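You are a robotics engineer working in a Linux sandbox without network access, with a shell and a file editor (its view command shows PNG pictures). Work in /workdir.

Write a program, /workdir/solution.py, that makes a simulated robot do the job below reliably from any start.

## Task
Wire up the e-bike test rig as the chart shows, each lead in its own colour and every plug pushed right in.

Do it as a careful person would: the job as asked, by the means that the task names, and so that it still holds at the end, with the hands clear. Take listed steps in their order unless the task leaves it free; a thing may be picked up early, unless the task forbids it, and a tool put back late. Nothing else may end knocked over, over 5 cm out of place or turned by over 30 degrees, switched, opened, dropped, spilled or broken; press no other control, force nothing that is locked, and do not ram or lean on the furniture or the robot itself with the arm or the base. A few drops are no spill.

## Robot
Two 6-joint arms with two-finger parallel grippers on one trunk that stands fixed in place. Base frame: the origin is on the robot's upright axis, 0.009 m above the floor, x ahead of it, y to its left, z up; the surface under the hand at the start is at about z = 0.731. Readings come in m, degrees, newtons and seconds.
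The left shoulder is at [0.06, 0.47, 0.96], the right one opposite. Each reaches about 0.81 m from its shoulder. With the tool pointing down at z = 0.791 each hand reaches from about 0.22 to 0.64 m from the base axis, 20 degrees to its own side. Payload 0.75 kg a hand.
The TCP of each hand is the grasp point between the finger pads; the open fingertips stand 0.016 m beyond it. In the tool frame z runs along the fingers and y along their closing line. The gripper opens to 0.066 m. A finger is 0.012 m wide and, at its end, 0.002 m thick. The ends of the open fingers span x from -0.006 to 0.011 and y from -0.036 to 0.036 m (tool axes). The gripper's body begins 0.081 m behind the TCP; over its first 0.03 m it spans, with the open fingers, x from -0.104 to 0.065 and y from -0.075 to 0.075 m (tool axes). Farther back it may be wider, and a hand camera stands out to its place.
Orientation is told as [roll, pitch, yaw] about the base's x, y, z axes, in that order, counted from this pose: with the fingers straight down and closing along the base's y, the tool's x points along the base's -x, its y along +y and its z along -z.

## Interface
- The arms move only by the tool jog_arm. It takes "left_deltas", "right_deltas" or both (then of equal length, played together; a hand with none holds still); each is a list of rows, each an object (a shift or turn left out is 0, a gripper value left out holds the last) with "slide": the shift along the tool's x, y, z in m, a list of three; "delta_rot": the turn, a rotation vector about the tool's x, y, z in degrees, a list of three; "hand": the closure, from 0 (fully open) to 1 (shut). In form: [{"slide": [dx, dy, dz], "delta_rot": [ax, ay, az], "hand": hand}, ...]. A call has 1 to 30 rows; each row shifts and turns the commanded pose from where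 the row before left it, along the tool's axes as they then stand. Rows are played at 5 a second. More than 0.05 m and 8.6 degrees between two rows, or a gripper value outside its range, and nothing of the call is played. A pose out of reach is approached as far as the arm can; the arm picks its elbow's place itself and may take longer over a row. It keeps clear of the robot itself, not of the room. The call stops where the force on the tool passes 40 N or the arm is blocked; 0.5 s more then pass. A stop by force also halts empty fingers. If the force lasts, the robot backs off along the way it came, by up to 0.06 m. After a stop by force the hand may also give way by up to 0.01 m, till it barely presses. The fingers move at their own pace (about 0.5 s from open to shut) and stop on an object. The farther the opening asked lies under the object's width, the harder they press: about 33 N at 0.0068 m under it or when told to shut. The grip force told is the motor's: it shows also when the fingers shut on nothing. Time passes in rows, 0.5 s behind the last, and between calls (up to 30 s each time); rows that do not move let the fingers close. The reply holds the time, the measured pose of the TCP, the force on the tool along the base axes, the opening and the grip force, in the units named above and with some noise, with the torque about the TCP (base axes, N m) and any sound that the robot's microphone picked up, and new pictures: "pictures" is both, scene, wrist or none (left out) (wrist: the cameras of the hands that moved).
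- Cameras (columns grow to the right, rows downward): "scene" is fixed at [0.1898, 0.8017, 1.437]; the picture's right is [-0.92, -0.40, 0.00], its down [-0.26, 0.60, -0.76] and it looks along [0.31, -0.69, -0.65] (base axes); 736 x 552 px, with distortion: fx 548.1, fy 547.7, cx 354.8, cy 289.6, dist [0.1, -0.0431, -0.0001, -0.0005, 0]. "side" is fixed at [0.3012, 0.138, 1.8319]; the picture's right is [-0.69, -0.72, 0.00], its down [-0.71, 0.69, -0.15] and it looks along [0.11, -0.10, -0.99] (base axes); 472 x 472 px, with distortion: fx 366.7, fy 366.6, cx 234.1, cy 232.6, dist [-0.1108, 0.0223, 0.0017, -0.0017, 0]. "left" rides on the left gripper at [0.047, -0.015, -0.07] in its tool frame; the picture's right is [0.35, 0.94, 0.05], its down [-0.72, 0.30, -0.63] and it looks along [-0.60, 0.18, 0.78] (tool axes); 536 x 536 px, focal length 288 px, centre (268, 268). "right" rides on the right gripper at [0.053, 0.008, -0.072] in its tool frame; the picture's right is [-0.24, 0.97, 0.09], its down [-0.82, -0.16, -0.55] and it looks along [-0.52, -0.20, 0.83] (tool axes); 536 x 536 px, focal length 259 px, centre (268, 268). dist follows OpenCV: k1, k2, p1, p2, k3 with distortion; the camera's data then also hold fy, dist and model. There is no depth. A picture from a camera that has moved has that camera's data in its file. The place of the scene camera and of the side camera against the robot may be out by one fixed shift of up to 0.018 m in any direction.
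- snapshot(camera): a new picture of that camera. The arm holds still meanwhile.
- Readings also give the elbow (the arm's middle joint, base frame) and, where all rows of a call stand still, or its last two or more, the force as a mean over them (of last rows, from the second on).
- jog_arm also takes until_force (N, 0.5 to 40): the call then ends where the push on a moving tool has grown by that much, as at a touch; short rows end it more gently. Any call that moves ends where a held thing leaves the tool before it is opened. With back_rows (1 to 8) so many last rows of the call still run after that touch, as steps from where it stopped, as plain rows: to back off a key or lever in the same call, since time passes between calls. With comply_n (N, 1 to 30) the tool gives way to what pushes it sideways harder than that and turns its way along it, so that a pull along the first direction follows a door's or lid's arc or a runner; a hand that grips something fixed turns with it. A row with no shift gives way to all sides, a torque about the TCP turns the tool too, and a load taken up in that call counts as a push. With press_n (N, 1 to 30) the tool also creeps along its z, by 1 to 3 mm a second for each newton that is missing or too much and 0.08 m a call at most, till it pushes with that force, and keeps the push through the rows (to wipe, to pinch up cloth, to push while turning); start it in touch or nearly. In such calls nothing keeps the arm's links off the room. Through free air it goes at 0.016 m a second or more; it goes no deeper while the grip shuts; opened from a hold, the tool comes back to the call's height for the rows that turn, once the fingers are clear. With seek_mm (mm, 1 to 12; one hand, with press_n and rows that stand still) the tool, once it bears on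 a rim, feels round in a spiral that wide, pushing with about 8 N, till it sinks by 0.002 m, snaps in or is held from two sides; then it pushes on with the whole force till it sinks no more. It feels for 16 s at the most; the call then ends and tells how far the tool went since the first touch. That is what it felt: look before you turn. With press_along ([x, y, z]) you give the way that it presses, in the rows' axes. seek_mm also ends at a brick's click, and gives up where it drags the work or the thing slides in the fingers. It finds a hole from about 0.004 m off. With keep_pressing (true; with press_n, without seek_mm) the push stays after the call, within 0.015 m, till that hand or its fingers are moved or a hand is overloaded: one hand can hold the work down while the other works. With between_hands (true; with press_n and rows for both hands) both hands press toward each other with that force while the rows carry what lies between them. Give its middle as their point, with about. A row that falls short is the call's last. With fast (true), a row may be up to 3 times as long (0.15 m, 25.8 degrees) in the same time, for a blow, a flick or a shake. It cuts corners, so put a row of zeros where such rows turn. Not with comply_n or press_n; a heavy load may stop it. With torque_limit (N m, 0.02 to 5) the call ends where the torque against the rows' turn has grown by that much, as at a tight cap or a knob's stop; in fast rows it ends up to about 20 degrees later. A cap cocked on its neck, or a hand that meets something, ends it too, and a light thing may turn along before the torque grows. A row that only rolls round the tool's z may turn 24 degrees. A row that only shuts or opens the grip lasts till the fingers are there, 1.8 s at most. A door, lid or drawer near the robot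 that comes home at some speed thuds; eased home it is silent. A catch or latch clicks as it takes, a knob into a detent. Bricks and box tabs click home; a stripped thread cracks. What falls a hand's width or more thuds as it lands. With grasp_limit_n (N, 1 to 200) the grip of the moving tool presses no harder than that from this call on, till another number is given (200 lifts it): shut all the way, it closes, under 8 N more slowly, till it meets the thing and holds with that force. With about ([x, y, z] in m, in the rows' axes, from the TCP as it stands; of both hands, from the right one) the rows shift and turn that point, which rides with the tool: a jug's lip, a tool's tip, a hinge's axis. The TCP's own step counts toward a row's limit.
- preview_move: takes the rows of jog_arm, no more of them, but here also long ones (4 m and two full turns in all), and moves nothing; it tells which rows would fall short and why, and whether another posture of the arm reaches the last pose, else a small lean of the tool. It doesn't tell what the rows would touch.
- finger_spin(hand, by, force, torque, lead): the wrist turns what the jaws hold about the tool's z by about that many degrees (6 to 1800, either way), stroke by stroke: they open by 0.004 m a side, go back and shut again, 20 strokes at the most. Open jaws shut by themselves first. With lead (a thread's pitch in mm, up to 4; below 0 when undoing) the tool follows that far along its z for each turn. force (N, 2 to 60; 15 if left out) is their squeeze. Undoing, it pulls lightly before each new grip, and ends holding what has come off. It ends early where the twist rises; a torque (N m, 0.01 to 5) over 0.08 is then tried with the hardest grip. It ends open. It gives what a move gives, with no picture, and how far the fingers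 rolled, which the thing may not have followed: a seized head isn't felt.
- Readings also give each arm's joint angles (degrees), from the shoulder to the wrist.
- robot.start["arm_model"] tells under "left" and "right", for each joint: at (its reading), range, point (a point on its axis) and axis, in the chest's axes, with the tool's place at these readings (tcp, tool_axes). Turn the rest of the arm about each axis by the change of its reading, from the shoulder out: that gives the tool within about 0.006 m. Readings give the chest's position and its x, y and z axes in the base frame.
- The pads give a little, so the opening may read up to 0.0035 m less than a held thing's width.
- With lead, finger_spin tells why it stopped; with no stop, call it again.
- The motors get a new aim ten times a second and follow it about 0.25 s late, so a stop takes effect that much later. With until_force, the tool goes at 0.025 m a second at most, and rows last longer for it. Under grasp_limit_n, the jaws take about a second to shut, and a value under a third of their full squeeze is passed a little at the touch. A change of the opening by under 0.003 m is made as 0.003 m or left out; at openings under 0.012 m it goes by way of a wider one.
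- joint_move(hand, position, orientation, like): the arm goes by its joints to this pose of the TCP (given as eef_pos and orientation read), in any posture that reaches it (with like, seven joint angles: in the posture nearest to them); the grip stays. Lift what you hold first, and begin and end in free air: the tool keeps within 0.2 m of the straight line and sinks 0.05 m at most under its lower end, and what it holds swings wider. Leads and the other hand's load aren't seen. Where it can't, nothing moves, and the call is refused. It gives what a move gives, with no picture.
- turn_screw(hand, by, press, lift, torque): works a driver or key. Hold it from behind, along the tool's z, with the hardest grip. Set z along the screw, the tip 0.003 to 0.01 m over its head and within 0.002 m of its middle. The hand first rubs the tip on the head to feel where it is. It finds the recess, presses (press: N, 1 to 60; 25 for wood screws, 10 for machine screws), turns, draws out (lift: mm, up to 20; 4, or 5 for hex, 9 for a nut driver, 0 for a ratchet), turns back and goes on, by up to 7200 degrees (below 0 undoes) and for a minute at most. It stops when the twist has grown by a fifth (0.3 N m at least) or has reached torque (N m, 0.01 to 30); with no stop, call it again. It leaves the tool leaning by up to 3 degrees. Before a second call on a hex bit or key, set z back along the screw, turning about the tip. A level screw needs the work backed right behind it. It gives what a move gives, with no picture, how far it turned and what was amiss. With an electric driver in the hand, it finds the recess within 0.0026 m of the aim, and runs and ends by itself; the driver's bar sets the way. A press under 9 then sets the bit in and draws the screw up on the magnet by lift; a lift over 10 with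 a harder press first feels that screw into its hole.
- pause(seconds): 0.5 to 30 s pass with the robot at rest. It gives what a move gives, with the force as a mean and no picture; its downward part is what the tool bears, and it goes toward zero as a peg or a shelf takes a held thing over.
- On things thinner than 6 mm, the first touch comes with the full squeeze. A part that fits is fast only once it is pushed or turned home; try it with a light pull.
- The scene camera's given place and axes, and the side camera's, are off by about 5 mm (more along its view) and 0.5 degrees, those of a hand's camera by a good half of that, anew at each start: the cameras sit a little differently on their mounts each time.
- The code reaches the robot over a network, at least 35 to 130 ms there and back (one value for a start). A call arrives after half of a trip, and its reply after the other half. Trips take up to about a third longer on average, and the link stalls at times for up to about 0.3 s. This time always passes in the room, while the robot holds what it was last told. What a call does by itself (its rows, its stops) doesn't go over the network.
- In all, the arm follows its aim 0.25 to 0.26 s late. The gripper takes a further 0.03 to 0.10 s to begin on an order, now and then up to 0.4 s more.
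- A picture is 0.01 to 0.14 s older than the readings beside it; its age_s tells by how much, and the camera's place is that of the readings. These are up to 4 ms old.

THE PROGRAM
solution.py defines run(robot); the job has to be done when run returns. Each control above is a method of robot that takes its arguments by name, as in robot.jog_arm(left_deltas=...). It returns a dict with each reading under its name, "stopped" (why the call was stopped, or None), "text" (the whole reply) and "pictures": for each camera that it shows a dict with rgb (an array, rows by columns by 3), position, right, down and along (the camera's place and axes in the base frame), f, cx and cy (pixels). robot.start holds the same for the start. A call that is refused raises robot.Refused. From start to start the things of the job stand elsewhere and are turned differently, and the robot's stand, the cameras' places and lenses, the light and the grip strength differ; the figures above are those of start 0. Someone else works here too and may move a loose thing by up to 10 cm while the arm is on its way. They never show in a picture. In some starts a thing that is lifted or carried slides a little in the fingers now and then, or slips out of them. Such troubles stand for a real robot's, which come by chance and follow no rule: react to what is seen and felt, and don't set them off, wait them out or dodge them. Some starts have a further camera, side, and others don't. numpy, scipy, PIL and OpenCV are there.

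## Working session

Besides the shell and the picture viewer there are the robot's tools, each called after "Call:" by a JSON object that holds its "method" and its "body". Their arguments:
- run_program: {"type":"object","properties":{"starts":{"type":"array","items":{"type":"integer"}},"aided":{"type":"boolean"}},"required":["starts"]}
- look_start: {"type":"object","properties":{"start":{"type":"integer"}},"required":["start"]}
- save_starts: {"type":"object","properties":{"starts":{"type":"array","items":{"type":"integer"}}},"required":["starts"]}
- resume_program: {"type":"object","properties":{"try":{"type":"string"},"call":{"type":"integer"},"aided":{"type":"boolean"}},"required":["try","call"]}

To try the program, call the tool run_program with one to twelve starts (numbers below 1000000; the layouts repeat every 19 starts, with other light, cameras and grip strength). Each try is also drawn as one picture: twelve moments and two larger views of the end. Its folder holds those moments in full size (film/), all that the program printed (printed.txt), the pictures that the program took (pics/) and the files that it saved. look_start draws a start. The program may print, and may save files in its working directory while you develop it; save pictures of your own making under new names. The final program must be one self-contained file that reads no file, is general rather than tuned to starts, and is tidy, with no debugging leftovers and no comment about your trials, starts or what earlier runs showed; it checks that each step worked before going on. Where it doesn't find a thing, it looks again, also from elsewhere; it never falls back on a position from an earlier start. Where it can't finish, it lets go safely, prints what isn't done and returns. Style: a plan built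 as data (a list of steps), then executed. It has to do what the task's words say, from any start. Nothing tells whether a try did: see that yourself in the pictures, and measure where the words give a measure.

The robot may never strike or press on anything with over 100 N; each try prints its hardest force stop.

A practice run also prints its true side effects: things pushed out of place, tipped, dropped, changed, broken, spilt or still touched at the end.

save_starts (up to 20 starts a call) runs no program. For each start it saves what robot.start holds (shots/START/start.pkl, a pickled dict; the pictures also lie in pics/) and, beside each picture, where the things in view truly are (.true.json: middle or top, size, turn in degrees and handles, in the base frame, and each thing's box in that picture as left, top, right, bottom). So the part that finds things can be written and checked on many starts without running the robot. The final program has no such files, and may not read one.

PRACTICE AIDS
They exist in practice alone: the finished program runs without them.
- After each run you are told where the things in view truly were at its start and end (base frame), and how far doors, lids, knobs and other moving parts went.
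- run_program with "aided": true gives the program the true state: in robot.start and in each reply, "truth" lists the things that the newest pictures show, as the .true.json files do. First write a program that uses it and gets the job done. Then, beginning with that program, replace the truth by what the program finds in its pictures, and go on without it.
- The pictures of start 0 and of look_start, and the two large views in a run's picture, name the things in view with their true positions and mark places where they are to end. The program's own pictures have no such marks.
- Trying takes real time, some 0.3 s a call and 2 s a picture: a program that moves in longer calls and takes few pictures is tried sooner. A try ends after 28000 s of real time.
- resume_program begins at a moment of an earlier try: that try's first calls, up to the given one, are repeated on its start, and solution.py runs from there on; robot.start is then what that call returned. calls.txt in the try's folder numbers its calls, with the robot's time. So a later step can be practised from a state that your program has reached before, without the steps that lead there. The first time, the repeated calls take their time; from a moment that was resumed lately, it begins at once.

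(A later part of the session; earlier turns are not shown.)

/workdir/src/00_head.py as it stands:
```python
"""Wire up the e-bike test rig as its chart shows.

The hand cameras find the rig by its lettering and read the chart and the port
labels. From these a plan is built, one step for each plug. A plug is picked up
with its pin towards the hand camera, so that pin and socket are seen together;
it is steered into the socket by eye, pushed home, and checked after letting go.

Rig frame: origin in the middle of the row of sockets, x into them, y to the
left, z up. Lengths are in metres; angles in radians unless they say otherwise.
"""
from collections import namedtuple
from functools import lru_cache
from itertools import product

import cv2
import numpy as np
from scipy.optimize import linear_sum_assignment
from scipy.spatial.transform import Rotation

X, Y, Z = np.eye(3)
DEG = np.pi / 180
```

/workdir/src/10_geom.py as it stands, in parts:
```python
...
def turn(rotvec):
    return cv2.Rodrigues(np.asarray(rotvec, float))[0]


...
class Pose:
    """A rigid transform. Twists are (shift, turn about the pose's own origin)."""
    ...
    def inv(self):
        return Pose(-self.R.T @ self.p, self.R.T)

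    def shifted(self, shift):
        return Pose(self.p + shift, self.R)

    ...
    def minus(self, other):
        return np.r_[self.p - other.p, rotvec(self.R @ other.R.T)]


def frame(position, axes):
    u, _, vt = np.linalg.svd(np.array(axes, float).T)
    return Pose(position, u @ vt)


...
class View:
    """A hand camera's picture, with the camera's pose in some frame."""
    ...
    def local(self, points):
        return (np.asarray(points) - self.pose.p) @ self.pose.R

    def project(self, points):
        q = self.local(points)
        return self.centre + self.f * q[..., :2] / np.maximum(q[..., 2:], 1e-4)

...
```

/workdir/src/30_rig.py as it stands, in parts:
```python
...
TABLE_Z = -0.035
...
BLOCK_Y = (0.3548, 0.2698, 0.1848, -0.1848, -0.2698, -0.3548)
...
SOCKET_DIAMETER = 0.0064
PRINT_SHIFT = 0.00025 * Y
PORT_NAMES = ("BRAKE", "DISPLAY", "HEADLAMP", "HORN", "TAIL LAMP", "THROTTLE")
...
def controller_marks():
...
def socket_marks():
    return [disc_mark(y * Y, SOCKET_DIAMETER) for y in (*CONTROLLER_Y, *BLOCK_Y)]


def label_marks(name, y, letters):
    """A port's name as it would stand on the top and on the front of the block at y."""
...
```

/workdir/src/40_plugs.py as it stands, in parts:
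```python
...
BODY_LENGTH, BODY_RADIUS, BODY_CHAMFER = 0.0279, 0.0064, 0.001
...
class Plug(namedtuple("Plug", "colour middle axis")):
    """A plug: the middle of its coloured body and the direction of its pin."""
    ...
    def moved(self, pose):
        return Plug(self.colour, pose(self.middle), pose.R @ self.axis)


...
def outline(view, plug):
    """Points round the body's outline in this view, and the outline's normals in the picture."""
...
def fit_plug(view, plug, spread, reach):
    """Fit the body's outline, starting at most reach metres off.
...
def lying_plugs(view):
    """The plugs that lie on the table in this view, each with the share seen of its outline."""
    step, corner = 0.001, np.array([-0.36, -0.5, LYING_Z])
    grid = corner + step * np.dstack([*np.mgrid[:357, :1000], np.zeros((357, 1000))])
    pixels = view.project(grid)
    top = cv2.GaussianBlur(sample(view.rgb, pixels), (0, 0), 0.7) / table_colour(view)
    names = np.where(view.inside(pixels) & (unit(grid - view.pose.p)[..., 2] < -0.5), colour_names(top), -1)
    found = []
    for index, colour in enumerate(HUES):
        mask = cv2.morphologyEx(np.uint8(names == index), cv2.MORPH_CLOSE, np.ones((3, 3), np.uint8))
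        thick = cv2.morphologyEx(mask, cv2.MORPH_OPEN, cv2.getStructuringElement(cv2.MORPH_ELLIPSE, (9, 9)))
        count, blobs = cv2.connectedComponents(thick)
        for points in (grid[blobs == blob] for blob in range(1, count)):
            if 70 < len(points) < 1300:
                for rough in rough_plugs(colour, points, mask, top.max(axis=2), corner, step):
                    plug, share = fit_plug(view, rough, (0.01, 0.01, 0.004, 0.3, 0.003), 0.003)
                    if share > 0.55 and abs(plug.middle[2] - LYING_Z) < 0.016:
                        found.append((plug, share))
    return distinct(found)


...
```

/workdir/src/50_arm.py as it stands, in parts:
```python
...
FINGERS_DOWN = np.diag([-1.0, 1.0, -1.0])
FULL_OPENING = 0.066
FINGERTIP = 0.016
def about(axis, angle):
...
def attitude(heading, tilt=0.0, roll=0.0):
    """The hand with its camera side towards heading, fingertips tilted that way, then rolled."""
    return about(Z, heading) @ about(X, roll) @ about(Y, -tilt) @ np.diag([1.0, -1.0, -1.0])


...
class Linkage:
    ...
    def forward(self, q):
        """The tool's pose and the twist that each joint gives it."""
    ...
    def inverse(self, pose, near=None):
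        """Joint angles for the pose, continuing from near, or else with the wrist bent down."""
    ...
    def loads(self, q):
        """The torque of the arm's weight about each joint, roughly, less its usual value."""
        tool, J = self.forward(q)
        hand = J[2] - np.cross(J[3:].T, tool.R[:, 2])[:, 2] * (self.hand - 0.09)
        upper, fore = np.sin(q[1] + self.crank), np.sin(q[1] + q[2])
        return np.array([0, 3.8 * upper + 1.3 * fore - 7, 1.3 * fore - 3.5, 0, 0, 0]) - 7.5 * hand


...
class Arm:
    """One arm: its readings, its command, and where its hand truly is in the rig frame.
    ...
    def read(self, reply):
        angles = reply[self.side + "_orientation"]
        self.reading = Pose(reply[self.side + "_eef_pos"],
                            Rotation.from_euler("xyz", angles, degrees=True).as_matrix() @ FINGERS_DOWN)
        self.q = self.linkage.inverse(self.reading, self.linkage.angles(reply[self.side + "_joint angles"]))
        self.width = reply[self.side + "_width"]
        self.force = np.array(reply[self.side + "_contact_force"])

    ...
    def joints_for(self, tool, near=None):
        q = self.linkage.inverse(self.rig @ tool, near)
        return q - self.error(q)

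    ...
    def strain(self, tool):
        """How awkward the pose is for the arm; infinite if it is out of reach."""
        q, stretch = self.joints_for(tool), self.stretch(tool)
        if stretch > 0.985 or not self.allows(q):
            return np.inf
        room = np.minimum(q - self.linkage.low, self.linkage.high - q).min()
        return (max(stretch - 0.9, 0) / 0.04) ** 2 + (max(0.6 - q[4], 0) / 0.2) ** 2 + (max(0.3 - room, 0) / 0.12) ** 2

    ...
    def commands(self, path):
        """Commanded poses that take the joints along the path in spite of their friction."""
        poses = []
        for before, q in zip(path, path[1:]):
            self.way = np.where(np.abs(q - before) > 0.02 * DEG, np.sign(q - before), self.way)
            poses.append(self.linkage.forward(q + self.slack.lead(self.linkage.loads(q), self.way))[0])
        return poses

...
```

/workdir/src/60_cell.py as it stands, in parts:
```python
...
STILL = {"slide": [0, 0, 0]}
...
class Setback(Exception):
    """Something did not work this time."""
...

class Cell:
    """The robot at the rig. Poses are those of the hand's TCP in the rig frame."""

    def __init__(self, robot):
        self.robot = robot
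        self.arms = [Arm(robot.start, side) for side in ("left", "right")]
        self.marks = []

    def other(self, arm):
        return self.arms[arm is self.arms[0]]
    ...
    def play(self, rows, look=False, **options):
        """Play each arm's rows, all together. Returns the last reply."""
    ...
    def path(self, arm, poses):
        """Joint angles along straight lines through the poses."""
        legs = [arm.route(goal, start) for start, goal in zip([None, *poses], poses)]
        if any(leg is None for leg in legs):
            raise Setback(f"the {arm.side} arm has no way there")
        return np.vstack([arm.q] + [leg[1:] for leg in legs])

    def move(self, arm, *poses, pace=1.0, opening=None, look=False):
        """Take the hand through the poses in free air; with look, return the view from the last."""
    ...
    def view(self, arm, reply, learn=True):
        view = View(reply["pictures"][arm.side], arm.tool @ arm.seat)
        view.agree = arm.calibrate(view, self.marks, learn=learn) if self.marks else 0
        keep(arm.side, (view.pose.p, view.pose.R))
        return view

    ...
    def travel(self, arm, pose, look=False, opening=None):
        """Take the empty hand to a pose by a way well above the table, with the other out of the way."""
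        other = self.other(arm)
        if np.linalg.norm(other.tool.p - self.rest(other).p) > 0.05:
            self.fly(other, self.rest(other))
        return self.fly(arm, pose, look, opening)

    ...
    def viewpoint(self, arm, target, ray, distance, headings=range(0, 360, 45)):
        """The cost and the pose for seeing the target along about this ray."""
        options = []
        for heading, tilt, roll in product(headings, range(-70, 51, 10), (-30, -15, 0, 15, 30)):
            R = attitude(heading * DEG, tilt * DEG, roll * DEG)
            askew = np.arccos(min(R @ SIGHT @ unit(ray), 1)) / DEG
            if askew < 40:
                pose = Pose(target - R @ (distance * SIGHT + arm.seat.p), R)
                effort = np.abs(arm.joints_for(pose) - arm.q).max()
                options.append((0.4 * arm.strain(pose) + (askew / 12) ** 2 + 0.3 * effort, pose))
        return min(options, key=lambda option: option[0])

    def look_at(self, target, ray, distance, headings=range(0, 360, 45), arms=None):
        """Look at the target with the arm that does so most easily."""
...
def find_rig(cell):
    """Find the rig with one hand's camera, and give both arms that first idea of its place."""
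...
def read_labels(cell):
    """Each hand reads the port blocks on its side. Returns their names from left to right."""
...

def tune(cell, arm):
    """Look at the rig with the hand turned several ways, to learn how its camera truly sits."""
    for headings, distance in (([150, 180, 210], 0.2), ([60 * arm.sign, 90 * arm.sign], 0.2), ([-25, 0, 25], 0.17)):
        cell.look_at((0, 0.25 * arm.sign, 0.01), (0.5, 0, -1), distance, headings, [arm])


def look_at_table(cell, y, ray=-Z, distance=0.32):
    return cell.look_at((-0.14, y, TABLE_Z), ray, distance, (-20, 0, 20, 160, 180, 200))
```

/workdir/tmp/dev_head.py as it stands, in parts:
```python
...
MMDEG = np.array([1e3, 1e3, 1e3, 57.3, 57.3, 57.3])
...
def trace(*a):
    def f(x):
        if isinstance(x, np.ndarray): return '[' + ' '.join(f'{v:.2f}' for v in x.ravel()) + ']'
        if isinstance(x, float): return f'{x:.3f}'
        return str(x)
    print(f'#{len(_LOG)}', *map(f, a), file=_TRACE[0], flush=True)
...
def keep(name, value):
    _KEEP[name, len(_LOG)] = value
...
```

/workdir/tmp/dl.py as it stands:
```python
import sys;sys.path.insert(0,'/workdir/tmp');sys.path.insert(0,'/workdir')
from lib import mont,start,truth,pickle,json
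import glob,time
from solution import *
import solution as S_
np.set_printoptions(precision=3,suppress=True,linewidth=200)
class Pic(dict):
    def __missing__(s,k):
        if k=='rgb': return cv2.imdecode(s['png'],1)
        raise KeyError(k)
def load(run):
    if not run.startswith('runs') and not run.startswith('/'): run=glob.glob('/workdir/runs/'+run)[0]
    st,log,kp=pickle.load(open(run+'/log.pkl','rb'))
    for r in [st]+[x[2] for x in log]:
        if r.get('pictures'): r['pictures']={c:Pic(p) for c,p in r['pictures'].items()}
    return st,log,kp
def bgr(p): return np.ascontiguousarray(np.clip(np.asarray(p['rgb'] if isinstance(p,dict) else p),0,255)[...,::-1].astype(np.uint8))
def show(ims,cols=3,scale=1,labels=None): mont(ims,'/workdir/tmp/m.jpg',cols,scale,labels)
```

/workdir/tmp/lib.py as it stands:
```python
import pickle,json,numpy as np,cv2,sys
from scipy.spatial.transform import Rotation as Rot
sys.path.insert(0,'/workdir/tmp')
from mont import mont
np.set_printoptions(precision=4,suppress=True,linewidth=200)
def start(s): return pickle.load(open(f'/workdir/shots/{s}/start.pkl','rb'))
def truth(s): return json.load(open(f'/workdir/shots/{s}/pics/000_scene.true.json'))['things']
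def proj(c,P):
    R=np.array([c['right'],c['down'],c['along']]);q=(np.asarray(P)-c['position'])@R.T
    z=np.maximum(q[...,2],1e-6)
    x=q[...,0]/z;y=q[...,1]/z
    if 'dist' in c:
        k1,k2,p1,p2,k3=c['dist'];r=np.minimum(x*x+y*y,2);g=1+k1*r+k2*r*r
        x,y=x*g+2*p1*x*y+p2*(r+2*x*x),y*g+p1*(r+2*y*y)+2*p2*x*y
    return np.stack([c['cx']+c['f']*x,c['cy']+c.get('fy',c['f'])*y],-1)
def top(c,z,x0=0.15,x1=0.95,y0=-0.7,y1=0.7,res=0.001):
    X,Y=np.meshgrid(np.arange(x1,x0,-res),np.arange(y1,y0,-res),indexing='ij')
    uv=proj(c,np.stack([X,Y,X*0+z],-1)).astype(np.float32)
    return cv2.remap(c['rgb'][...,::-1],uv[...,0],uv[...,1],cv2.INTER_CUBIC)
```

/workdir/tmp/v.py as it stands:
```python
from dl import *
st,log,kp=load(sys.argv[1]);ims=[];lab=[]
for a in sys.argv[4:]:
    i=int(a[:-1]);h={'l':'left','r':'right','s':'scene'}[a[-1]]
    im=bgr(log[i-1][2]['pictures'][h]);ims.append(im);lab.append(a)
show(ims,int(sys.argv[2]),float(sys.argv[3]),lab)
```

```bash
cd /workdir; grep -v slack runs/008_start0/trace.txt | cut -c1-220;  grep -v slack runs/008_start13/trace.txt | cut -c1-220; grep 'slack left' runs/008_start0/trace.txt; cd tmp; python3 v.py 008_start4 4 0.7 $(grep cal ../runs/008_start4/trace.txt | tail -8 | awk '{print substr($1,2) substr($3,1,1)}')
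```

```text
#4 spot left 32
#4 cal left 32 [-7.15 -4.34 -9.79 1.31 -2.15 -0.00] 1.787
#5 cal left 22 [-2.55 4.32 -0.15 0.32 -1.26 0.55] 1.278
#7 cal right 23 [9.00 10.82 -15.64 0.44 -0.00 1.38] 0.672
#7 labels ['BRAKE', 'DISPLAY', 'HEADLAMP', 'HORN', 'TAIL LAMP', 'THROTTLE'] [0.45 0.95 0.38 0.94 0.48 0.92 0.45 0.96 0.50 0.93 0.51 0.90]
#8 cal right 25 [0.58 5.87 0.31 -0.10 0.45 0.40] 1.724
#9 cal right 49 [0.97 1.91 0.28 -0.05 -0.17 -0.11] 0.469
#10 cal right 35 [-0.13 -1.79 -0.78 0.15 -0.12 -0.07] 1.087
#12 cal left 31 [0.28 2.57 -0.60 -0.20 -0.45 -0.07] 1.134
#13 cal left 59 [-3.76 0.35 -1.36 0.45 -0.36 0.32] 2.880
#14 cal left 30 [0.05 0.96 0.04 -0.18 0.01 0.12] 0.688
#15 cal left 0 [0.00 0.00 0.00 0.00 0.00 0.00] 0.000
#15 chart ['1', '2', '3', '4', '5', '6'] [0.65 0.93 0.71 0.90 0.74 0.93 0.55 0.92 0.74 0.91 0.00 0.00]
#15 chart ['yellow', 'red', 'purple', 'green', 'orange', 'blue'] [0.00 1.00 0.03 1.00 0.00 1.00 0.00 1.00 0.00 1.00 0.00 1.00]
#15 chart None [0.33 0.59 0.30 0.37 0.42 0.88 0.36 0.94 0.39 0.92 0.45 0.87]
#16 cal left 0 [0.00 0.00 0.00 0.00 0.00 0.00] 0.000
#16 chart ['1', '2', '3', '4', '5', '6'] [0.71 0.94 0.71 0.92 0.75 0.93 0.59 0.92 0.75 0.92 0.87 0.90]
#16 chart ['yellow', 'red', 'purple', 'green', 'orange', 'blue'] [0.00 1.00 0.03 1.00 0.00 1.00 0.00 1.00 0.00 1.00 0.00 1.00]
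#16 chart ['HEADLAMP', 'BRAKE', 'TAIL LAMP', 'DISPLAY', 'THROTTLE', 'HORN'] [0.41 0.82 0.53 0.92 0.42 0.93 0.37 0.95 0.39 0.95 0.45 0.87]
#17 cal left 16 [0.05 0.58 -0.65 0.21 0.08 0.21] 0.802
#18 cal left 36 [-1.63 -0.52 -1.15 0.28 0.19 0.08] 1.970
#20 cal right 27 [-0.85 -0.39 0.02 -0.43 0.12 0.01] 1.128
#20 green [-258.04 325.54 -28.96] 62.172 1.000
#20 green [-215.74 303.20 -29.59] 62.145 1.000
#20 yellow [-76.30 -1.38 -28.67] 66.243 1.000
#20 red [-196.08 -346.07 -37.14] -109.897 0.986
#20 yellow [-124.83 15.31 -28.94] 89.048 0.972
#20 purple [-157.05 -400.94 -39.52] -94.428 0.958
#20 orange [-214.73 103.37 -31.82] 74.945 0.944
#20 blue [-51.02 340.53 -41.14] 65.209 0.931
#20 red [-241.54 -335.01 -33.84] -111.511 0.917
#20 purple [-105.41 -403.14 -39.28] -88.863 0.917
#20 blue [-96.31 361.65 -41.64] 65.786 0.903
#20 orange [-261.70 115.71 -31.39] 74.949 0.903
#20 yellow [-129.76 -130.56 -34.15] -107.670 0.569
#20 left rig [569.83 111.82 770.21] [0.00 0.00 -2.05] zeros [-0.00 -0.09 -0.24 3.16 -0.79 0.93] sag [0.00 0.01 -0.01 -0.14 -0.26 -0.00] seat [45.42 -18.36 -68.59]
#20 right rig [556.56 102.67 773.32] [0.00 0.00 -2.02] zeros [0.00 -0.44 -0.12 -0.03 0.83 1.50] sag [0.00 -0.01 -0.02 0.04 -0.19 0.00] seat [53.96 5.14 -71.58]
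#4 spot left 3
#6 spot right 21
#6 cal right 21 [-1.55 -2.18 -1.94 0.71 -0.50 0.00] 0.240
#7 cal right 23 [-12.88 -9.60 -5.96 -1.43 -1.52 -1.03] 1.869
#9 cal left 33 [6.58 -8.82 -4.50 0.12 0.99 -3.22] 1.029
#9 labels ['BRAKE', 'DISPLAY', 'HEADLAMP', 'HORN', 'TAIL LAMP', 'THROTTLE'] [0.45 0.94 0.40 0.96 0.46 0.96 0.46 0.97 0.49 0.95 0.48 0.92]
#10 cal left 36 [-1.11 1.06 0.67 -0.32 -0.58 -0.10] 1.522
#4 slack left lead [-0.13 0.18 -0.36 0.33 0.39 -0.31] way 0+++-- miss [-1.30 3.60 -9.00 0.83 0.89 -0.17]
#5 slack left lead [-0.26 -0.96 -0.72 0.03 -0.37 -0.27] way +0--0+ miss [-1.23 4.41 -8.27 0.88 1.60 0.44]
#6 slack left lead [0.06 -0.99 -0.71 -0.23 0.05 0.36] way +---++ miss [-1.49 -0.66 2.18 0.24 -0.05 0.19]
#12 slack left lead [-0.08 -0.14 -1.08 -0.16 -0.12 -0.28] way 0+---- miss [-4.75 -1.75 -7.22 0.06 1.43 -0.30]
#13 slack left lead [-0.02 -1.64 -0.00 0.39 -0.17 -0.01] way --++-+ miss [-0.49 -2.11 -3.58 0.19 0.49 -0.01]
#14 slack left lead [0.10 -0.18 0.18 0.60 -0.23 -0.61] way 00++-- miss [1.31 -3.04 1.05 0.07 -0.18 -0.31]
#15 slack left lead [0.20 -0.16 -1.31 0.37 0.13 -0.04] way -+-++- miss [-1.25 -1.20 -1.37 -0.00 -0.04 -0.07]
#16 slack left lead [-0.28 -0.06 -0.44 0.81 0.01 -0.36] way -+++-- miss [1.57 2.93 -1.86 0.05 0.44 0.16]
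#17 slack left lead [-0.17 -0.50 -0.19 -0.04 -0.25 0.28] way ++--++ miss [3.10 -1.14 1.50 -0.09 -0.11 0.25]
#18 slack left lead [-0.21 -0.12 -1.29 -0.30 0.30 -0.66] way -+--+- miss [2.43 2.12 -0.51 -0.05 -0.38 -0.03]
#19 slack left lead [0.60 -1.39 0.79 0.23 -0.81 0.82] way +-++-+ miss [1.99 -3.22 4.14 0.32 -0.08 -0.29]
```

View /workdir/tmp/m.jpg

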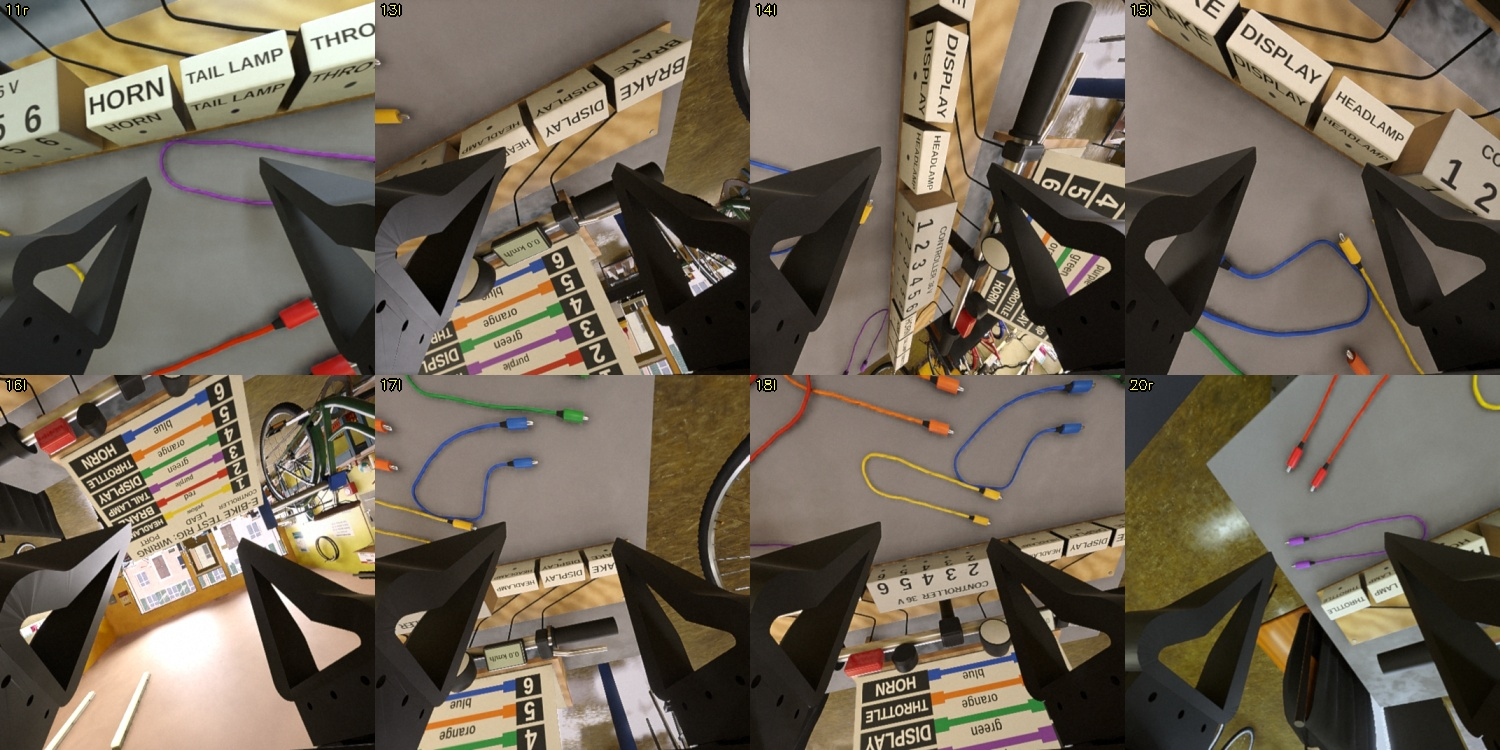

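```bash
cd /workdir; python3 - <<'EOF'
s=open('/workdir/src/60_cell.py').read()
s=s.replace('''class Cell:
''','''def hand_points(opening):
    """Points on the hand in tool axes: the fingers' edges, then the gripper's body and camera."""
    fingers = [(0.001 + edge * (0.007 + 0.25 * back), side * (opening / 2 + outer * (0.002 + 0.41 * back)),
                FINGERTIP - back)
               for back in np.linspace(0, 0.097, 13) for edge in (-1, 1) for side in (-1, 1) for outer in (0, 1)]
    body = list(product(np.linspace(-0.104, 0.065, 9), (-0.03, -0.01, 0.01, 0.03), (-0.081, -0.125)))
    camera = list(product((0.035, 0.075), (-0.035, 0.035), (-0.07, -0.1)))
    return np.array(fingers), np.array(body + camera)


def clearance(tool, opening, filled=()):
    """How far the hand is from the rig, from plugs in these sockets and, with its body, from the table."""
    fingers, body = (tool(points) for points in hand_points(opening))
    x, y, z = np.vstack([fingers, body]).T
    gaps = [np.maximum(front - x, z - top) for front, top in RIG_STEPS]
    gaps += [np.max([-0.045 - x, np.abs(y - socket) - 0.008, z - 0.008], axis=0) for socket in filled]
    return min(np.min(gaps), body[:, 2].min() - TABLE_Z - 0.012)


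class Cell:
''')
s=s.replace("""                effort = np.abs(arm.joints_for(pose) - arm.q).max()
                options.append((0.4 * arm.strain(pose) + (askew / 12) ** 2 + 0.3 * effort, pose))
        return min(options, key=lambda option: option[0])""","""                effort = np.abs(arm.joints_for(pose) - arm.q).max()
                options.append((0.4 * arm.strain(pose) + (askew / 12) ** 2 + 0.3 * effort, pose))
        options.sort(key=lambda option: option[0])
        return next((option for option in options if clearance(option[1], FULL_OPENING) > 0.035), (np.inf, None))""")
old=s[s.index('def tune'):]
new='''def tune(cell, arm):
    """Look at the rig with the hand turned several ways, to learn how its camera truly sits."""
    y = np.clip(arm.rig.inv()(arm.linkage.shoulder)[1] * arm.sign - 0.3, 0.22, 0.33) * arm.sign
    for headings in ([-90, -60, 60, 90], [-20, 0, 20]):
        with suppress(Setback):
            cell.look_at((0, y, 0.01), (0.5, 0, -1), 0.19, headings, [arm])


def look_at_table(cell, y, ray=-Z, distance=0.36):
    return cell.look_at((-0.155, y, TABLE_Z), ray, distance, (-20, 0, 20, 160, 180, 200))
'''
s=s.replace(old,new).replace("        self.marks = []\n","        self.marks = []\n        self.filled = set()  # y of the sockets that hold a plug\n")
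open('/workdir/src/60_cell.py','w').write(s)
s=open('/workdir/src/30_rig.py').read()
s=s.replace('PRINT_SHIFT =','RIG_STEPS = ((0, 0.035), (0.06, 0.17), (0.19, 0.33))  # front and top of ports, handlebar and chart\nPRINT_SHIFT =',1)
open('/workdir/src/30_rig.py','w').write(s)
s=open('/workdir/src/00_head.py').read().replace("from functools","from contextlib import suppress\nfrom functools")
open('/workdir/src/00_head.py','w').write(s)
s=open('/workdir/src/40_plugs.py').read().replace("(0.01, 0.01, 0.004, 0.3, 0.003)","(0.01, 0.01, 0.002, 0.3, 0.003)").replace("share > 0.55","share > 0.6")
open('/workdir/src/40_plugs.py','w').write(s)
EOF
cat > src/70_pick.py <<'EOF'


# ------------------------------------------------------------------- picking

# How to take a lying plug: the hand's lean, the fingers' place along the body and their opening.
Grip = namedtuple("Grip", "tilt roll along opening")


def grip_pose(plug, grip):
    """The hand round the lying plug, with its lowest fingertip on the table."""
    R = attitude(plug.heading, grip.tilt, grip.roll)
    corners = np.array(list(product((-0.007, 0.007), (-BODY_RADIUS, BODY_RADIUS), (0,))))
    overlap = (BODY_RADIUS + (corners @ R[2]).min()) / -R[2, 2]
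    return Pose(plug.middle + grip.along * plug.axis - R @ (0.001, 0, FINGERTIP - overlap), R)


def hover_pose(plug, grip):
    return grip_pose(plug, grip).shifted(0.06 * Z - 0.02 * plug.axis)


def see_held(arm, view, held, spread=(0.004, 0.002, 0.0015, 0.06, 0.01), reach=0.004):
    """Find the held plug, given and returned in the tool frame, in the hand's view."""
    if not 0.009 < arm.width < 0.0145:
        raise Setback("the fingers hold no plug")
    tool = view.pose @ arm.seat.inv()
    plug, share = fit_plug(view, held.moved(tool), spread, reach)
    trace("held", share, plug.moved(tool.inv()).middle * 1e3, plug.moved(tool.inv()).axis / DEG, "tip", plug.tip * 1e3, plug.axis[1:] / DEG, "w", arm.width * 1e3)
    keep("plug", (plug.colour, plug.middle, plug.axis))
    if share < 0.4:
        raise Setback("the plug does not lie right in the fingers")
    return plug.moved(tool.inv())


def grasp(cell, arm, plug, grip):
    """From above, close the fingers on the plug. Returns the plug in the tool frame."""
    pose = grip_pose(plug, grip)
    cell.move(arm, pose.shifted(0.02 * Z), pace=0.5, opening=grip.opening)
    rows = arm.rows(arm.commands(cell.path(arm, [pose.shifted(-0.004 * Z)])), 0.2)
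    reply = cell.play({arm: rows + [STILL, STILL, {"hand": 1}, STILL]}, look=True)
    trace("grasp", arm.tool.minus(pose) * MMDEG, arm.force)
    return see_held(arm, cell.view(arm, reply, learn=False), plug.moved(pose.inv()))
EOF
cat >> tmp/dev_head.py <<'EOF'
def save_state(cell, **more):
    d = {a.side: dict(rig=(a.rig.p, a.rig.R), seat=(a.seat.p, a.seat.R), command=(a.command.p, a.command.R), zeros=a.zeros, sag=a.sag, spread=a.spread, way=a.way, astray=a.astray, slack=dict(a.slack.__dict__)) for a in cell.arms}
    keep('state', _pickle.dumps((d, set(cell.filled), {k: tuple(v) if isinstance(v, tuple) else v for k, v in more.items()})))
def load_state(robot, blob):
    d, filled, more = _pickle.loads(blob); cell = Cell(robot); cell.filled = filled
    for a in cell.arms:
        for k, v in d[a.side].items():
            if k == 'slack': a.slack.__dict__.update(v)
            else: setattr(a, k, Pose(*v) if isinstance(v, tuple) else v)
    cell.marks = controller_marks() + socket_marks() + [m for n, y in zip(PORT_NAMES, BLOCK_Y) for m in label_marks(n, y, 2)]
    return cell, more
EOF
cat > tmp/state.py <<'EOF'
from dl import *
st,log,kp=load(sys.argv[1]);ks=sorted(k[1] for k in kp if k[0]=='state');print(ks)
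k=int(sys.argv[2]) if len(sys.argv)>2 else ks[-1]
open('/workdir/tmp/blob.py','w').write('\nBLOB=%r\n'%kp['state',k])
EOF
cat > tmp/exp3.py <<'EOF'
def aligned(held,y,gap,roll=0,dy=0,dz=0):
    R=attitude(0,np.arctan2(held.axis[2],held.axis[0]));a=R@held.axis
    R=about(X,roll)@turn(np.cross(a,X))@R
    return Pose(np.array([-gap,y+dy,dz])-R@held.tip,R)
def run(robot):
    cell=Cell(robot)
    find_rig(cell);read_labels(cell);arm=cell.arms[0];tune(cell,arm)
    F=lying_plugs(look_at_table(cell,.2))
    plug=max([p for p,s in F if p.colour=='green'],key=lambda p:p.middle[0])
    grip=Grip(28*DEG,0,-0.002,0.028)
    v=cell.travel(arm,hover_pose(plug,grip),look=True)
    F=lying_plugs(v);plug=min([p for p,s in F],key=lambda p:np.linalg.norm(p.middle-plug.middle));trace(plug.middle*1e3)
    held=grasp(cell,arm,plug,grip)
    y=BLOCK_Y[2]
    v=cell.move(arm,arm.tool.shifted(.04*Z),aligned(held,y,.08,dz=.015),look=True);held=see_held(arm,v,held)
    save_state(cell,held=held)
    for gap,dz in((.02,.004),(.008,.001),(.003,0)):
        v=cell.move(arm,aligned(held,y,gap,dz=dz),pace=.4,look=True);held=see_held(arm,v,held)
    save_state(cell,held=held)
    for gap in(-.003,-.008,-.013,-.018,-.024,-.03,-.02,-.01):
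        rows=arm.rows(arm.commands(cell.path(arm,[aligned(held,y,gap)]))[-1:],.06)
        r=cell.play({arm:rows+[STILL]*2},look=True);trace('gap',gap,arm.force,arm.tool(held.tip)*1e3)
        see_held(arm,cell.view(arm,r,False),held)
    cell.move(arm,arm.tool.shifted(.0001*Z),opening=.026,look=True)
    cell.move(arm,arm.tool.shifted(.04*Z-.03*X),look=True)
EOF
./mk.sh tmp/exp3.py
```

```text
(no output)
```

Call:
{"method": "run_program", "body": {"starts": [0]}}

```text
start 0: the program crashed; ended at 43 s after 24 calls; force stops 0; side effects: rig green lead b is still touched; picture: runs/009_start0/film.png
truly, at the start (base frame, m): yellow lead middle [0.431, -0.004, 0.747]; yellow plug middle [0.436, 0.122, 0.737], turned -4.0 degrees; yellow plug middle [0.484, 0.103, 0.737], turned -26.0 degrees; red lead middle [0.376, -0.114, 0.736]; red plug middle [0.305, -0.22, 0.737], turned 156.0 degrees; red plug middle [0.35, -0.232, 0.737], turned 158.0 degrees; purple lead middle [0.417, -0.165, 0.736]; purple plug middle [0.385, -0.285, 0.737], turned 173.0 degrees; purple plug middle [0.435, -0.29, 0.737], turned -1.0 degrees; green lead middle [0.279, 0.319, 0.731]; green plug middle [0.318, 0.438, 0.737], turned -30.0 degrees; green plug middle [0.359, 0.414, 0.737], turned -30.0 degrees; orange lead middle [0.291, 0.103, 0.734]; orange plug middle [0.306, 0.227, 0.737], turned -18.0 degrees; orange plug middle [0.352, 0.212, 0.737], turned -14.0 degrees; blue lead middle [0.443, 0.342, 0.734]
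truly, at the end (base frame, m): yellow lead middle [0.431, -0.004, 0.747]; yellow plug middle [0.436, 0.122, 0.737], turned -4.0 degrees; yellow plug middle [0.484, 0.103, 0.737], turned -26.0 degrees; red lead middle [0.376, -0.114, 0.736]; red plug middle [0.305, -0.22, 0.737], turned 156.0 degrees; red plug middle [0.35, -0.232, 0.737], turned 158.0 degrees; purple lead middle [0.417, -0.165, 0.736]; purple plug middle [0.385, -0.285, 0.737], turned 173.0 degrees; purple plug middle [0.435, -0.29, 0.737], turned -1.0 degrees; green lead middle [0.379, 0.293, 0.737]; green plug middle [0.322, 0.445, 0.738], turned 0.0 degrees; green plug middle [0.548, 0.283, 0.745], turned -56.0 degrees; orange lead middle [0.291, 0.103, 0.734]; orange plug middle [0.306, 0.227, 0.738], turned -18.0 degrees; orange plug middle [0.352, 0.212, 0.738], turned 162.0 degrees; blue lead middle [0.443, 0.342, 0.734]
real 49 cpu 6 pics 18
Traceback (most recent call last):
  File "solution.py", line 1123, in run
    _run(_Rec(robot))
    ~~~~^^^^^^^^^^^^^
  File "solution.py", line 1115, in run
    see_held(arm,cell.view(arm,r,False),held)
    ~~~~~~~~^^^^^^^^^^^^^^^^^^^^^^^^^^^^^^^^^
  File "solution.py", line 1081, in see_held
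    raise Setback("the plug does not lie right in the fingers")
<run_path>.Setback: the plug does not lie right in the fingers
```

```bash
cd /workdir; tail -n +22 runs/009_start0/trace.txt | cut -c1-220
```

```text
#14 grasp [1.99 -0.24 -2.66 -0.14 -0.16 -0.35] [-4.70 -0.30 10.20]
#14 cal left 0 [0.00 0.00 0.00 0.00 0.00 0.00] 0.000
#14 held 0.542 [3.00 1.82 12.19] [50.21 -7.00 26.69] tip [-203.65 321.34 -31.63] [53.44 -0.07] w 11.500
#15 slack left lead [0.33 -0.20 -0.86 -0.94 -0.19 1.23] way ++---+ miss [-1.28 -0.13 -2.07 0.29 0.20 0.15]
#15 cal left 0 [0.00 0.00 0.00 0.00 0.00 0.00] 0.000
#15 held 0.694 [3.56 0.07 10.07] [50.63 0.08 26.83] tip [-81.73 183.52 14.94] [-6.92 -0.17] w 11.500
#16 slack left lead [-0.00 -0.07 -0.97 0.78 0.08 -1.08] way ++--++ miss [0.89 -1.04 2.76 -0.59 -0.26 -0.22]
#16 cal left 7 [-0.83 0.82 0.23 -0.08 -0.45 0.01] 1.557
#16 held 0.597 [3.28 1.50 9.60] [50.12 -8.18 26.54] tip [-19.57 186.32 7.62] [8.04 0.54] w 11.500
#17 slack left lead [0.02 -0.26 -0.72 -0.52 -0.43 0.47] way ++---+ miss [0.84 0.33 -0.20 0.20 0.00 0.08]
#17 cal left 8 [-0.12 0.20 0.06 -0.07 -0.33 -0.03] 0.676
#17 held 0.556 [3.17 1.52 9.83] [50.06 -8.40 26.57] tip [-6.75 185.40 0.88] [0.31 0.21] w 11.500
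#18 slack left lead [0.10 -0.35 -0.60 -0.08 -0.23 0.15] way ++--++ miss [0.93 -1.29 0.23 -0.12 -0.04 0.06]
#18 cal left 9 [0.04 -0.32 0.07 0.10 -0.10 0.03] 0.246
#18 held 0.569 [3.09 1.62 10.13] [50.10 -8.11 26.59] tip [-1.84 183.26 0.17] [-0.19 0.13] w 11.500
#19 gap -0.003 [-6.70 1.30 1.20] [0.86 182.52 -0.60]
#19 cal left 9 [0.18 0.00 0.05 0.03 0.24 0.01] 0.044
#19 held 0.528 [3.03 1.63 10.23] [50.06 -8.17 26.64] tip [0.66 182.58 -0.79] [-0.30 -0.50] w 11.500
#20 gap -0.008 [-13.80 3.00 4.70] [0.95 181.13 -5.41]
#20 cal left 7 [-0.07 0.09 0.33 -0.09 -0.00 -0.01] 0.014
#20 held 0.444 [3.10 1.56 10.05] [50.06 -8.34 26.60] tip [0.87 181.23 -4.99] [-0.17 -1.09] w 11.500
#21 gap -0.013 [-20.50 5.70 7.30] [1.23 179.69 -8.60]
#21 cal left 7 [-0.28 0.18 0.40 -0.08 0.01 0.02] 0.022
#21 held 0.472 [3.06 1.57 10.08] [50.07 -8.24 26.61] tip [0.90 179.85 -8.17] [-0.31 -1.78] w 11.500
#22 gap -0.018 [-22.40 5.30 3.50] [2.77 178.99 -13.35]
#22 cal left 7 [-0.23 0.39 0.49 -0.06 0.01 0.04] 0.031
#22 held 0.403 [0.59 2.14 10.55] [50.17 -7.77 26.56] tip [0.41 178.96 -14.28] [-0.83 -2.28] w 11.500
#23 gap -0.024 [-23.70 6.10 1.60] [5.51 178.43 -17.92]
#23 cal left 7 [-0.23 0.53 0.27 -0.05 0.01 0.00] 0.027
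#23 held 0.403 [0.28 0.27 9.32] [50.41 6.94 26.33] tip [1.72 174.43 -17.97] [-15.50 -2.76] w 11.500
#24 gap -0.030 [-27.90 7.10 -0.70] [7.83 178.42 -20.54]
#24 cal left 7 [-0.22 0.29 0.26 -0.13 0.01 0.01] 0.025
#24 held 0.292 [-0.06 2.28 8.59] [50.26 -7.06 26.58] tip [4.03 177.95 -20.12] [-1.56 -3.52] w 11.300
```

```bash
cd /workdir/tmp; cat > vh.py <<'EOF'
from dl import *
def draw(v,plug,size=480,half=.03,c=None):
    c=v.project(plug.middle+plug.axis*.006) if c is None else c;k=size/2/(half*v.f/v.local(plug.middle)[2])
    A=np.array([[k,0,size/2-k*c[0]],[0,k,size/2-k*c[1]]]);im=cv2.warpAffine(bgr(v.rgb),A,(size,size),flags=cv2.INTER_CUBIC)
    P,n=outline(v,plug)
    for u in v.project(np.r_[P,[plug.tip]]): cv2.circle(im,tuple(np.round((A@np.r_[u,1])*16).astype(int).tolist()),14,(255,255,0),-1,cv2.LINE_AA,4)
    return im
def getview(log,kp,i):
    h=[h for h in('left','right') if (h,i) in kp][0]
    return View(log[i-1][2]['pictures'][h],Pose(*kp[h,i]))
if __name__=='__main__':
    st,log,kp=load(sys.argv[1]);ids=[int(a) for a in sys.argv[4:]]
    show([draw(getview(log,kp,i),Plug(*kp['plug',i]),int(sys.argv[3])) for i in ids],int(sys.argv[2]),1,ids)
EOF
python3 vh.py 009_start0 3 480 14 15 16 18 19 21
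```

```text
(no output)
```

View /workdir/tmp/m.jpg

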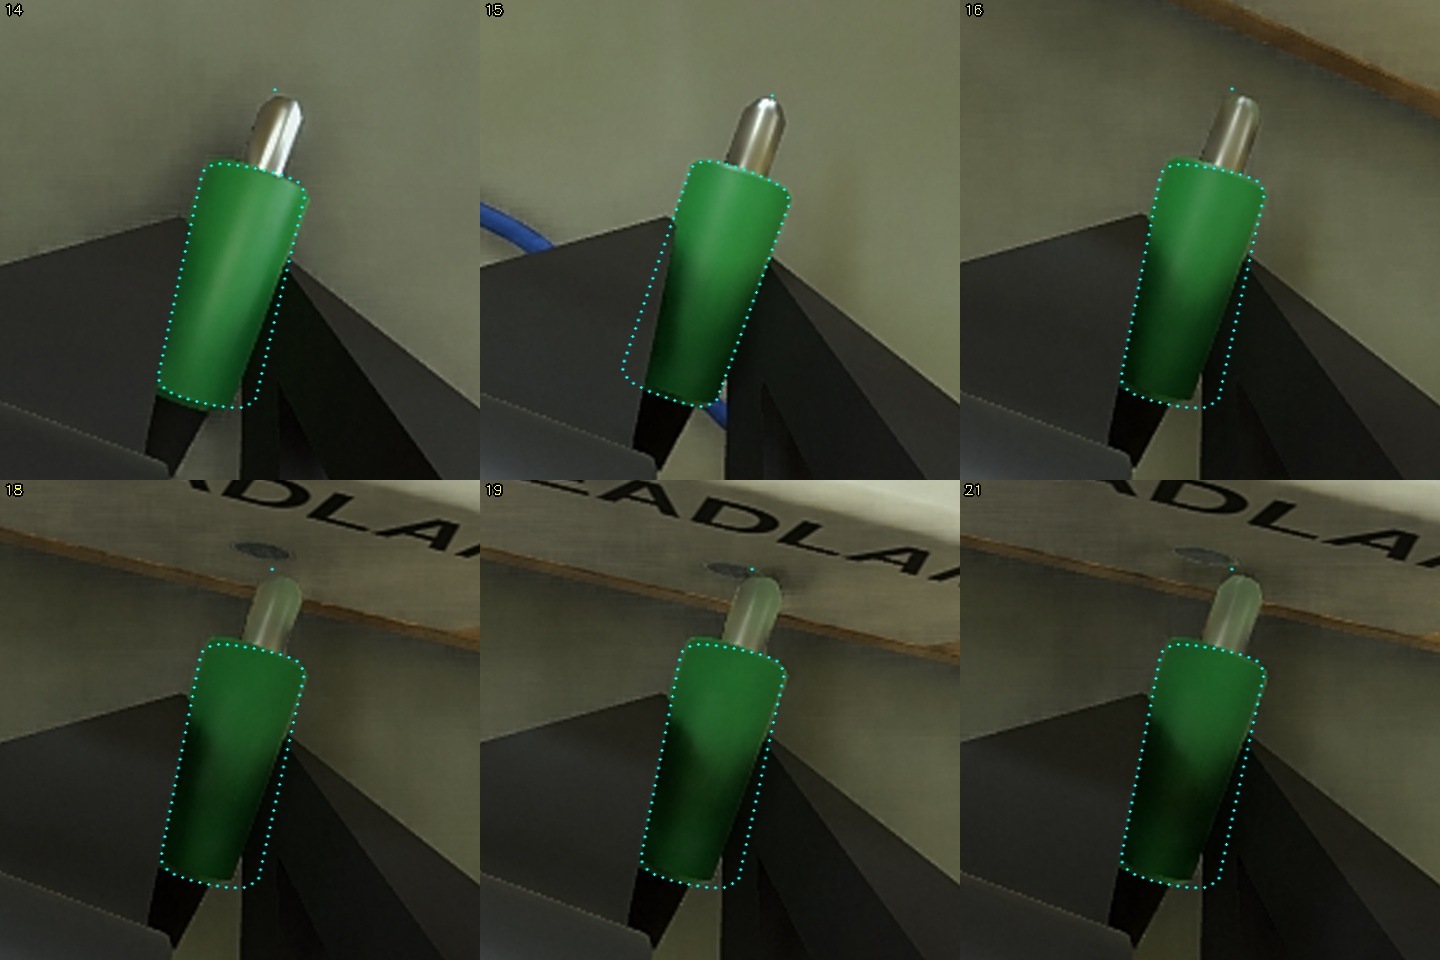

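```bash
cd /workdir/tmp; cat > stiff.py <<'EOF'
from dl import *
def leads(run,h):
    st,log,kp=load(run);a=Arm(st,h);C=None;D=[]
    for i,(n,k,r,_) in enumerate(log):
        if n=='joint_move' and k['hand']==h: C=Pose(k['position'],Rotation.from_euler('xyz',k['orientation'],degrees=True).as_matrix()@FINGERS_DOWN)
        elif C is not None and h+'_deltas' in k:
            for row in k[h+'_deltas']: C=C@Pose(row.get('slide',[0,0,0]),turn(np.array(row.get('delta_rot',[0,0,0]))*DEG))
        else: continue
        a.read(r);J=a.linkage.forward(a.q)[1]
        W=np.r_[r.get(h+'_mean force',r[h+'_contact_force']),r[h+'_wrist_torque']]
        D.append((i+1,a.linkage.inverse(C,a.q)-a.q,-J.T@W,a.linkage.loads(a.q),a.q.copy()))
    return [np.array(x) for x in zip(*D)]
if __name__=='__main__':
  for run,h in(('009_start0','left'),('008_start0','left'),('008_start4','left'),('008_start4','right')):
    i,l,t,g,q=leads(run,h);out=[]
    for j in range(6):
        A=np.c_[t[:,j],np.ones(len(i)),g[:,j]];c=np.linalg.lstsq(A,l[:,j],rcond=None)[0]
        out.append(f'K {1/c[0]:.0f} off {c[1]/DEG:.2f} g {c[2]/DEG:.2f} rms {np.std(l[:,j]-A@c)/DEG:.2f}')
    print(run,h,*out,sep='\n  ')
    if run[2]=='9':
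        for k in range(len(i)): print(i[k],np.round(l[k]/DEG,2),np.round(t[k],2),np.round(q[k]/DEG))
EOF
python3 stiff.py
```

```text
009_start0
  left
  K 65 off 0.03 g 0.00 rms 0.26
  K 226 off -0.26 g 0.08 rms 0.49
  K 271 off -0.42 g 0.03 rms 0.22
  K -241 off -0.12 g -1.98 rms 0.39
  K 240 off -0.11 g -0.49 rms 0.24
  K -17 off 0.07 g 0.00 rms 0.62
3 [-0.1  -1.5   0.33  0.75 -0.44 -0.3 ] [ 0.38 -0.55  0.96 -0.1   0.74  0.02] [-61.   6. 116.  51.  49. -93.]
4 [ 0.21 -0.15 -0.14  0.07 -0.32  0.11] [ 0.27  0.59  0.8  -0.15  0.14  0.02] [-61.   7. 118.  53.  47. -95.]
5 [-0.25 -1.08 -0.6   0.41 -0.54 -0.65] [-0.26 -0.76 -0.62 -0.07 -0.15 -0.03] [-24.  -3. 119.  16.  39. -36.]
6 [-0.1  -1.19 -0.45 -0.09 -0.17 -0.2 ] [-0.29 -0.84 -0.89 -0.31  0.06 -0.06] [ -8.  -9. 115.  -3.  75.  -9.]
9 [-0.15 -0.24 -0.85  0.05  0.08  0.32] [-0.22  0.03 -0.75  0.1  -0.54  0.03] [-28.  22. 102.  33.  40.  35.]
10 [-0.2  -1.65  0.11  0.41 -0.11 -0.28] [ 0.42 -0.28  1.14 -0.14  0.64  0.05] [-34.  22. 110.  55.  38.  83.]
11 [ 0.39 -0.72 -1.04  0.05 -0.37  0.36] [ 0.04 -0.42 -0.4   0.02  0.06  0.03] [-31.   2.  97.   5.  77. 128.]
12 [ 0.25  0.54 -0.49  0.21  0.12  0.07] [-0.04  0.18  0.33 -0.06 -0.04  0.04] [-32.  12. 135.  40.  43.  52.]
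13 [ 0.1   0.23 -0.81  0.67 -0.06 -0.77] [-0.23 -0.21 -1.38  0.3  -0.69  0.03] [-29.  21. 134.  48.  37.  45.]
14 [-0.07  0.47 -0.61  0.37  0.11 -0.44] [ 0.15  1.62 -0.91  0.18 -0.85 -0.03] [-28.  26. 134.  54.  35.  39.]
15 [ 0.33 -0.2  -0.86 -0.94 -0.19  1.23] [-0.01  0.06 -1.    0.01 -0.43 -0.04] [-26.  23. 122.  39.  13. 123.]
16 [-0.   -0.07 -0.97  0.78  0.08 -1.08] [-0.02 -0.02 -1.12  0.06 -0.45 -0.  ] [-24.  32. 107.  30.  19. 127.]
17 [ 0.02 -0.26 -0.72 -0.52 -0.43  0.47] [ 0.15  0.07 -1.17  0.02 -0.63 -0.04] [-22.  34. 105.  17.  17. 149.]
18 [ 0.1  -0.35 -0.6  -0.08 -0.23  0.15] [ 0.15 -0.29 -1.39  0.02 -0.58 -0.03] [-22.  34. 103.  15.  17. 152.]
19 [ 0.26 -0.22 -1.05  0.41 -0.22 -0.54] [ 0.63 -0.05 -2.13  0.08 -0.91 -0.05] [-21.  35. 102.  14.  18. 153.]
20 [ 0.67 -0.47 -1.37 -0.01 -0.68  0.14] [ 0.76 -0.38 -4.42  0.25 -2.12  0.01] [-22.  36. 101.  13.  19. 154.]
21 [ 1.04 -0.49 -1.82 -0.32 -0.99  0.65] [ 1.18 -0.65 -6.71  0.28 -3.18 -0.07] [-22.  36. 101.  13.  20. 154.]
22 [ 1.19 -0.81 -2.14 -0.19 -1.11  0.66] [ 1.01 -2.61 -8.34  0.35 -3.82 -0.03] [-22.  37. 100.  12.  20. 155.]
23 [ 1.39 -1.16 -2.28 -0.37 -1.39  0.88] [ 1.32 -4.12 -9.29  0.46 -4.18 -0.  ] [-22.  38.  98.  11.  21. 156.]
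24 [ 1.54 -1.15 -2.71 -0.53 -1.63  1.23] [  1.48  -5.07 -10.57   0.52  -4.77  -0.01] [-22.  39.  97.  10.  22. 157.]
008_start0
  left
  K -304 off -0.00 g 0.00 rms 0.22
  K 127 off -0.30 g 0.21 rms 0.46
  K 135 off -0.48 g -0.55 rms 0.35
  K -162 off -0.00 g -1.21 rms 0.19
  K -220 off -0.13 g -0.33 rms 0.27
  K 13 off -0.07 g -0.00 rms 0.40
008_start4
  left
  K 253 off 0.17 g 0.00 rms 0.27
  K 64 off -0.43 g -0.01 rms 0.39
  K 257 off -0.24 g -0.29 rms 0.29
  K -88 off -0.05 g -1.94 rms 0.20
  K -430 off -0.34 g 0.12 rms 0.31
  K -6 off 0.24 g 0.00 rms 0.34
008_start4
  right
  K -917 off 0.05 g 0.00 rms 0.16
  K 107 off -0.61 g 0.06 rms 0.69
  K 128 off -0.29 g 1.75 rms 0.67
  K 65 off -0.04 g -0.86 rms 0.13
  K -176 off -0.06 g -4.11 rms 0.12
  K -13 off 0.16 g -0.00 rms 0.30
```

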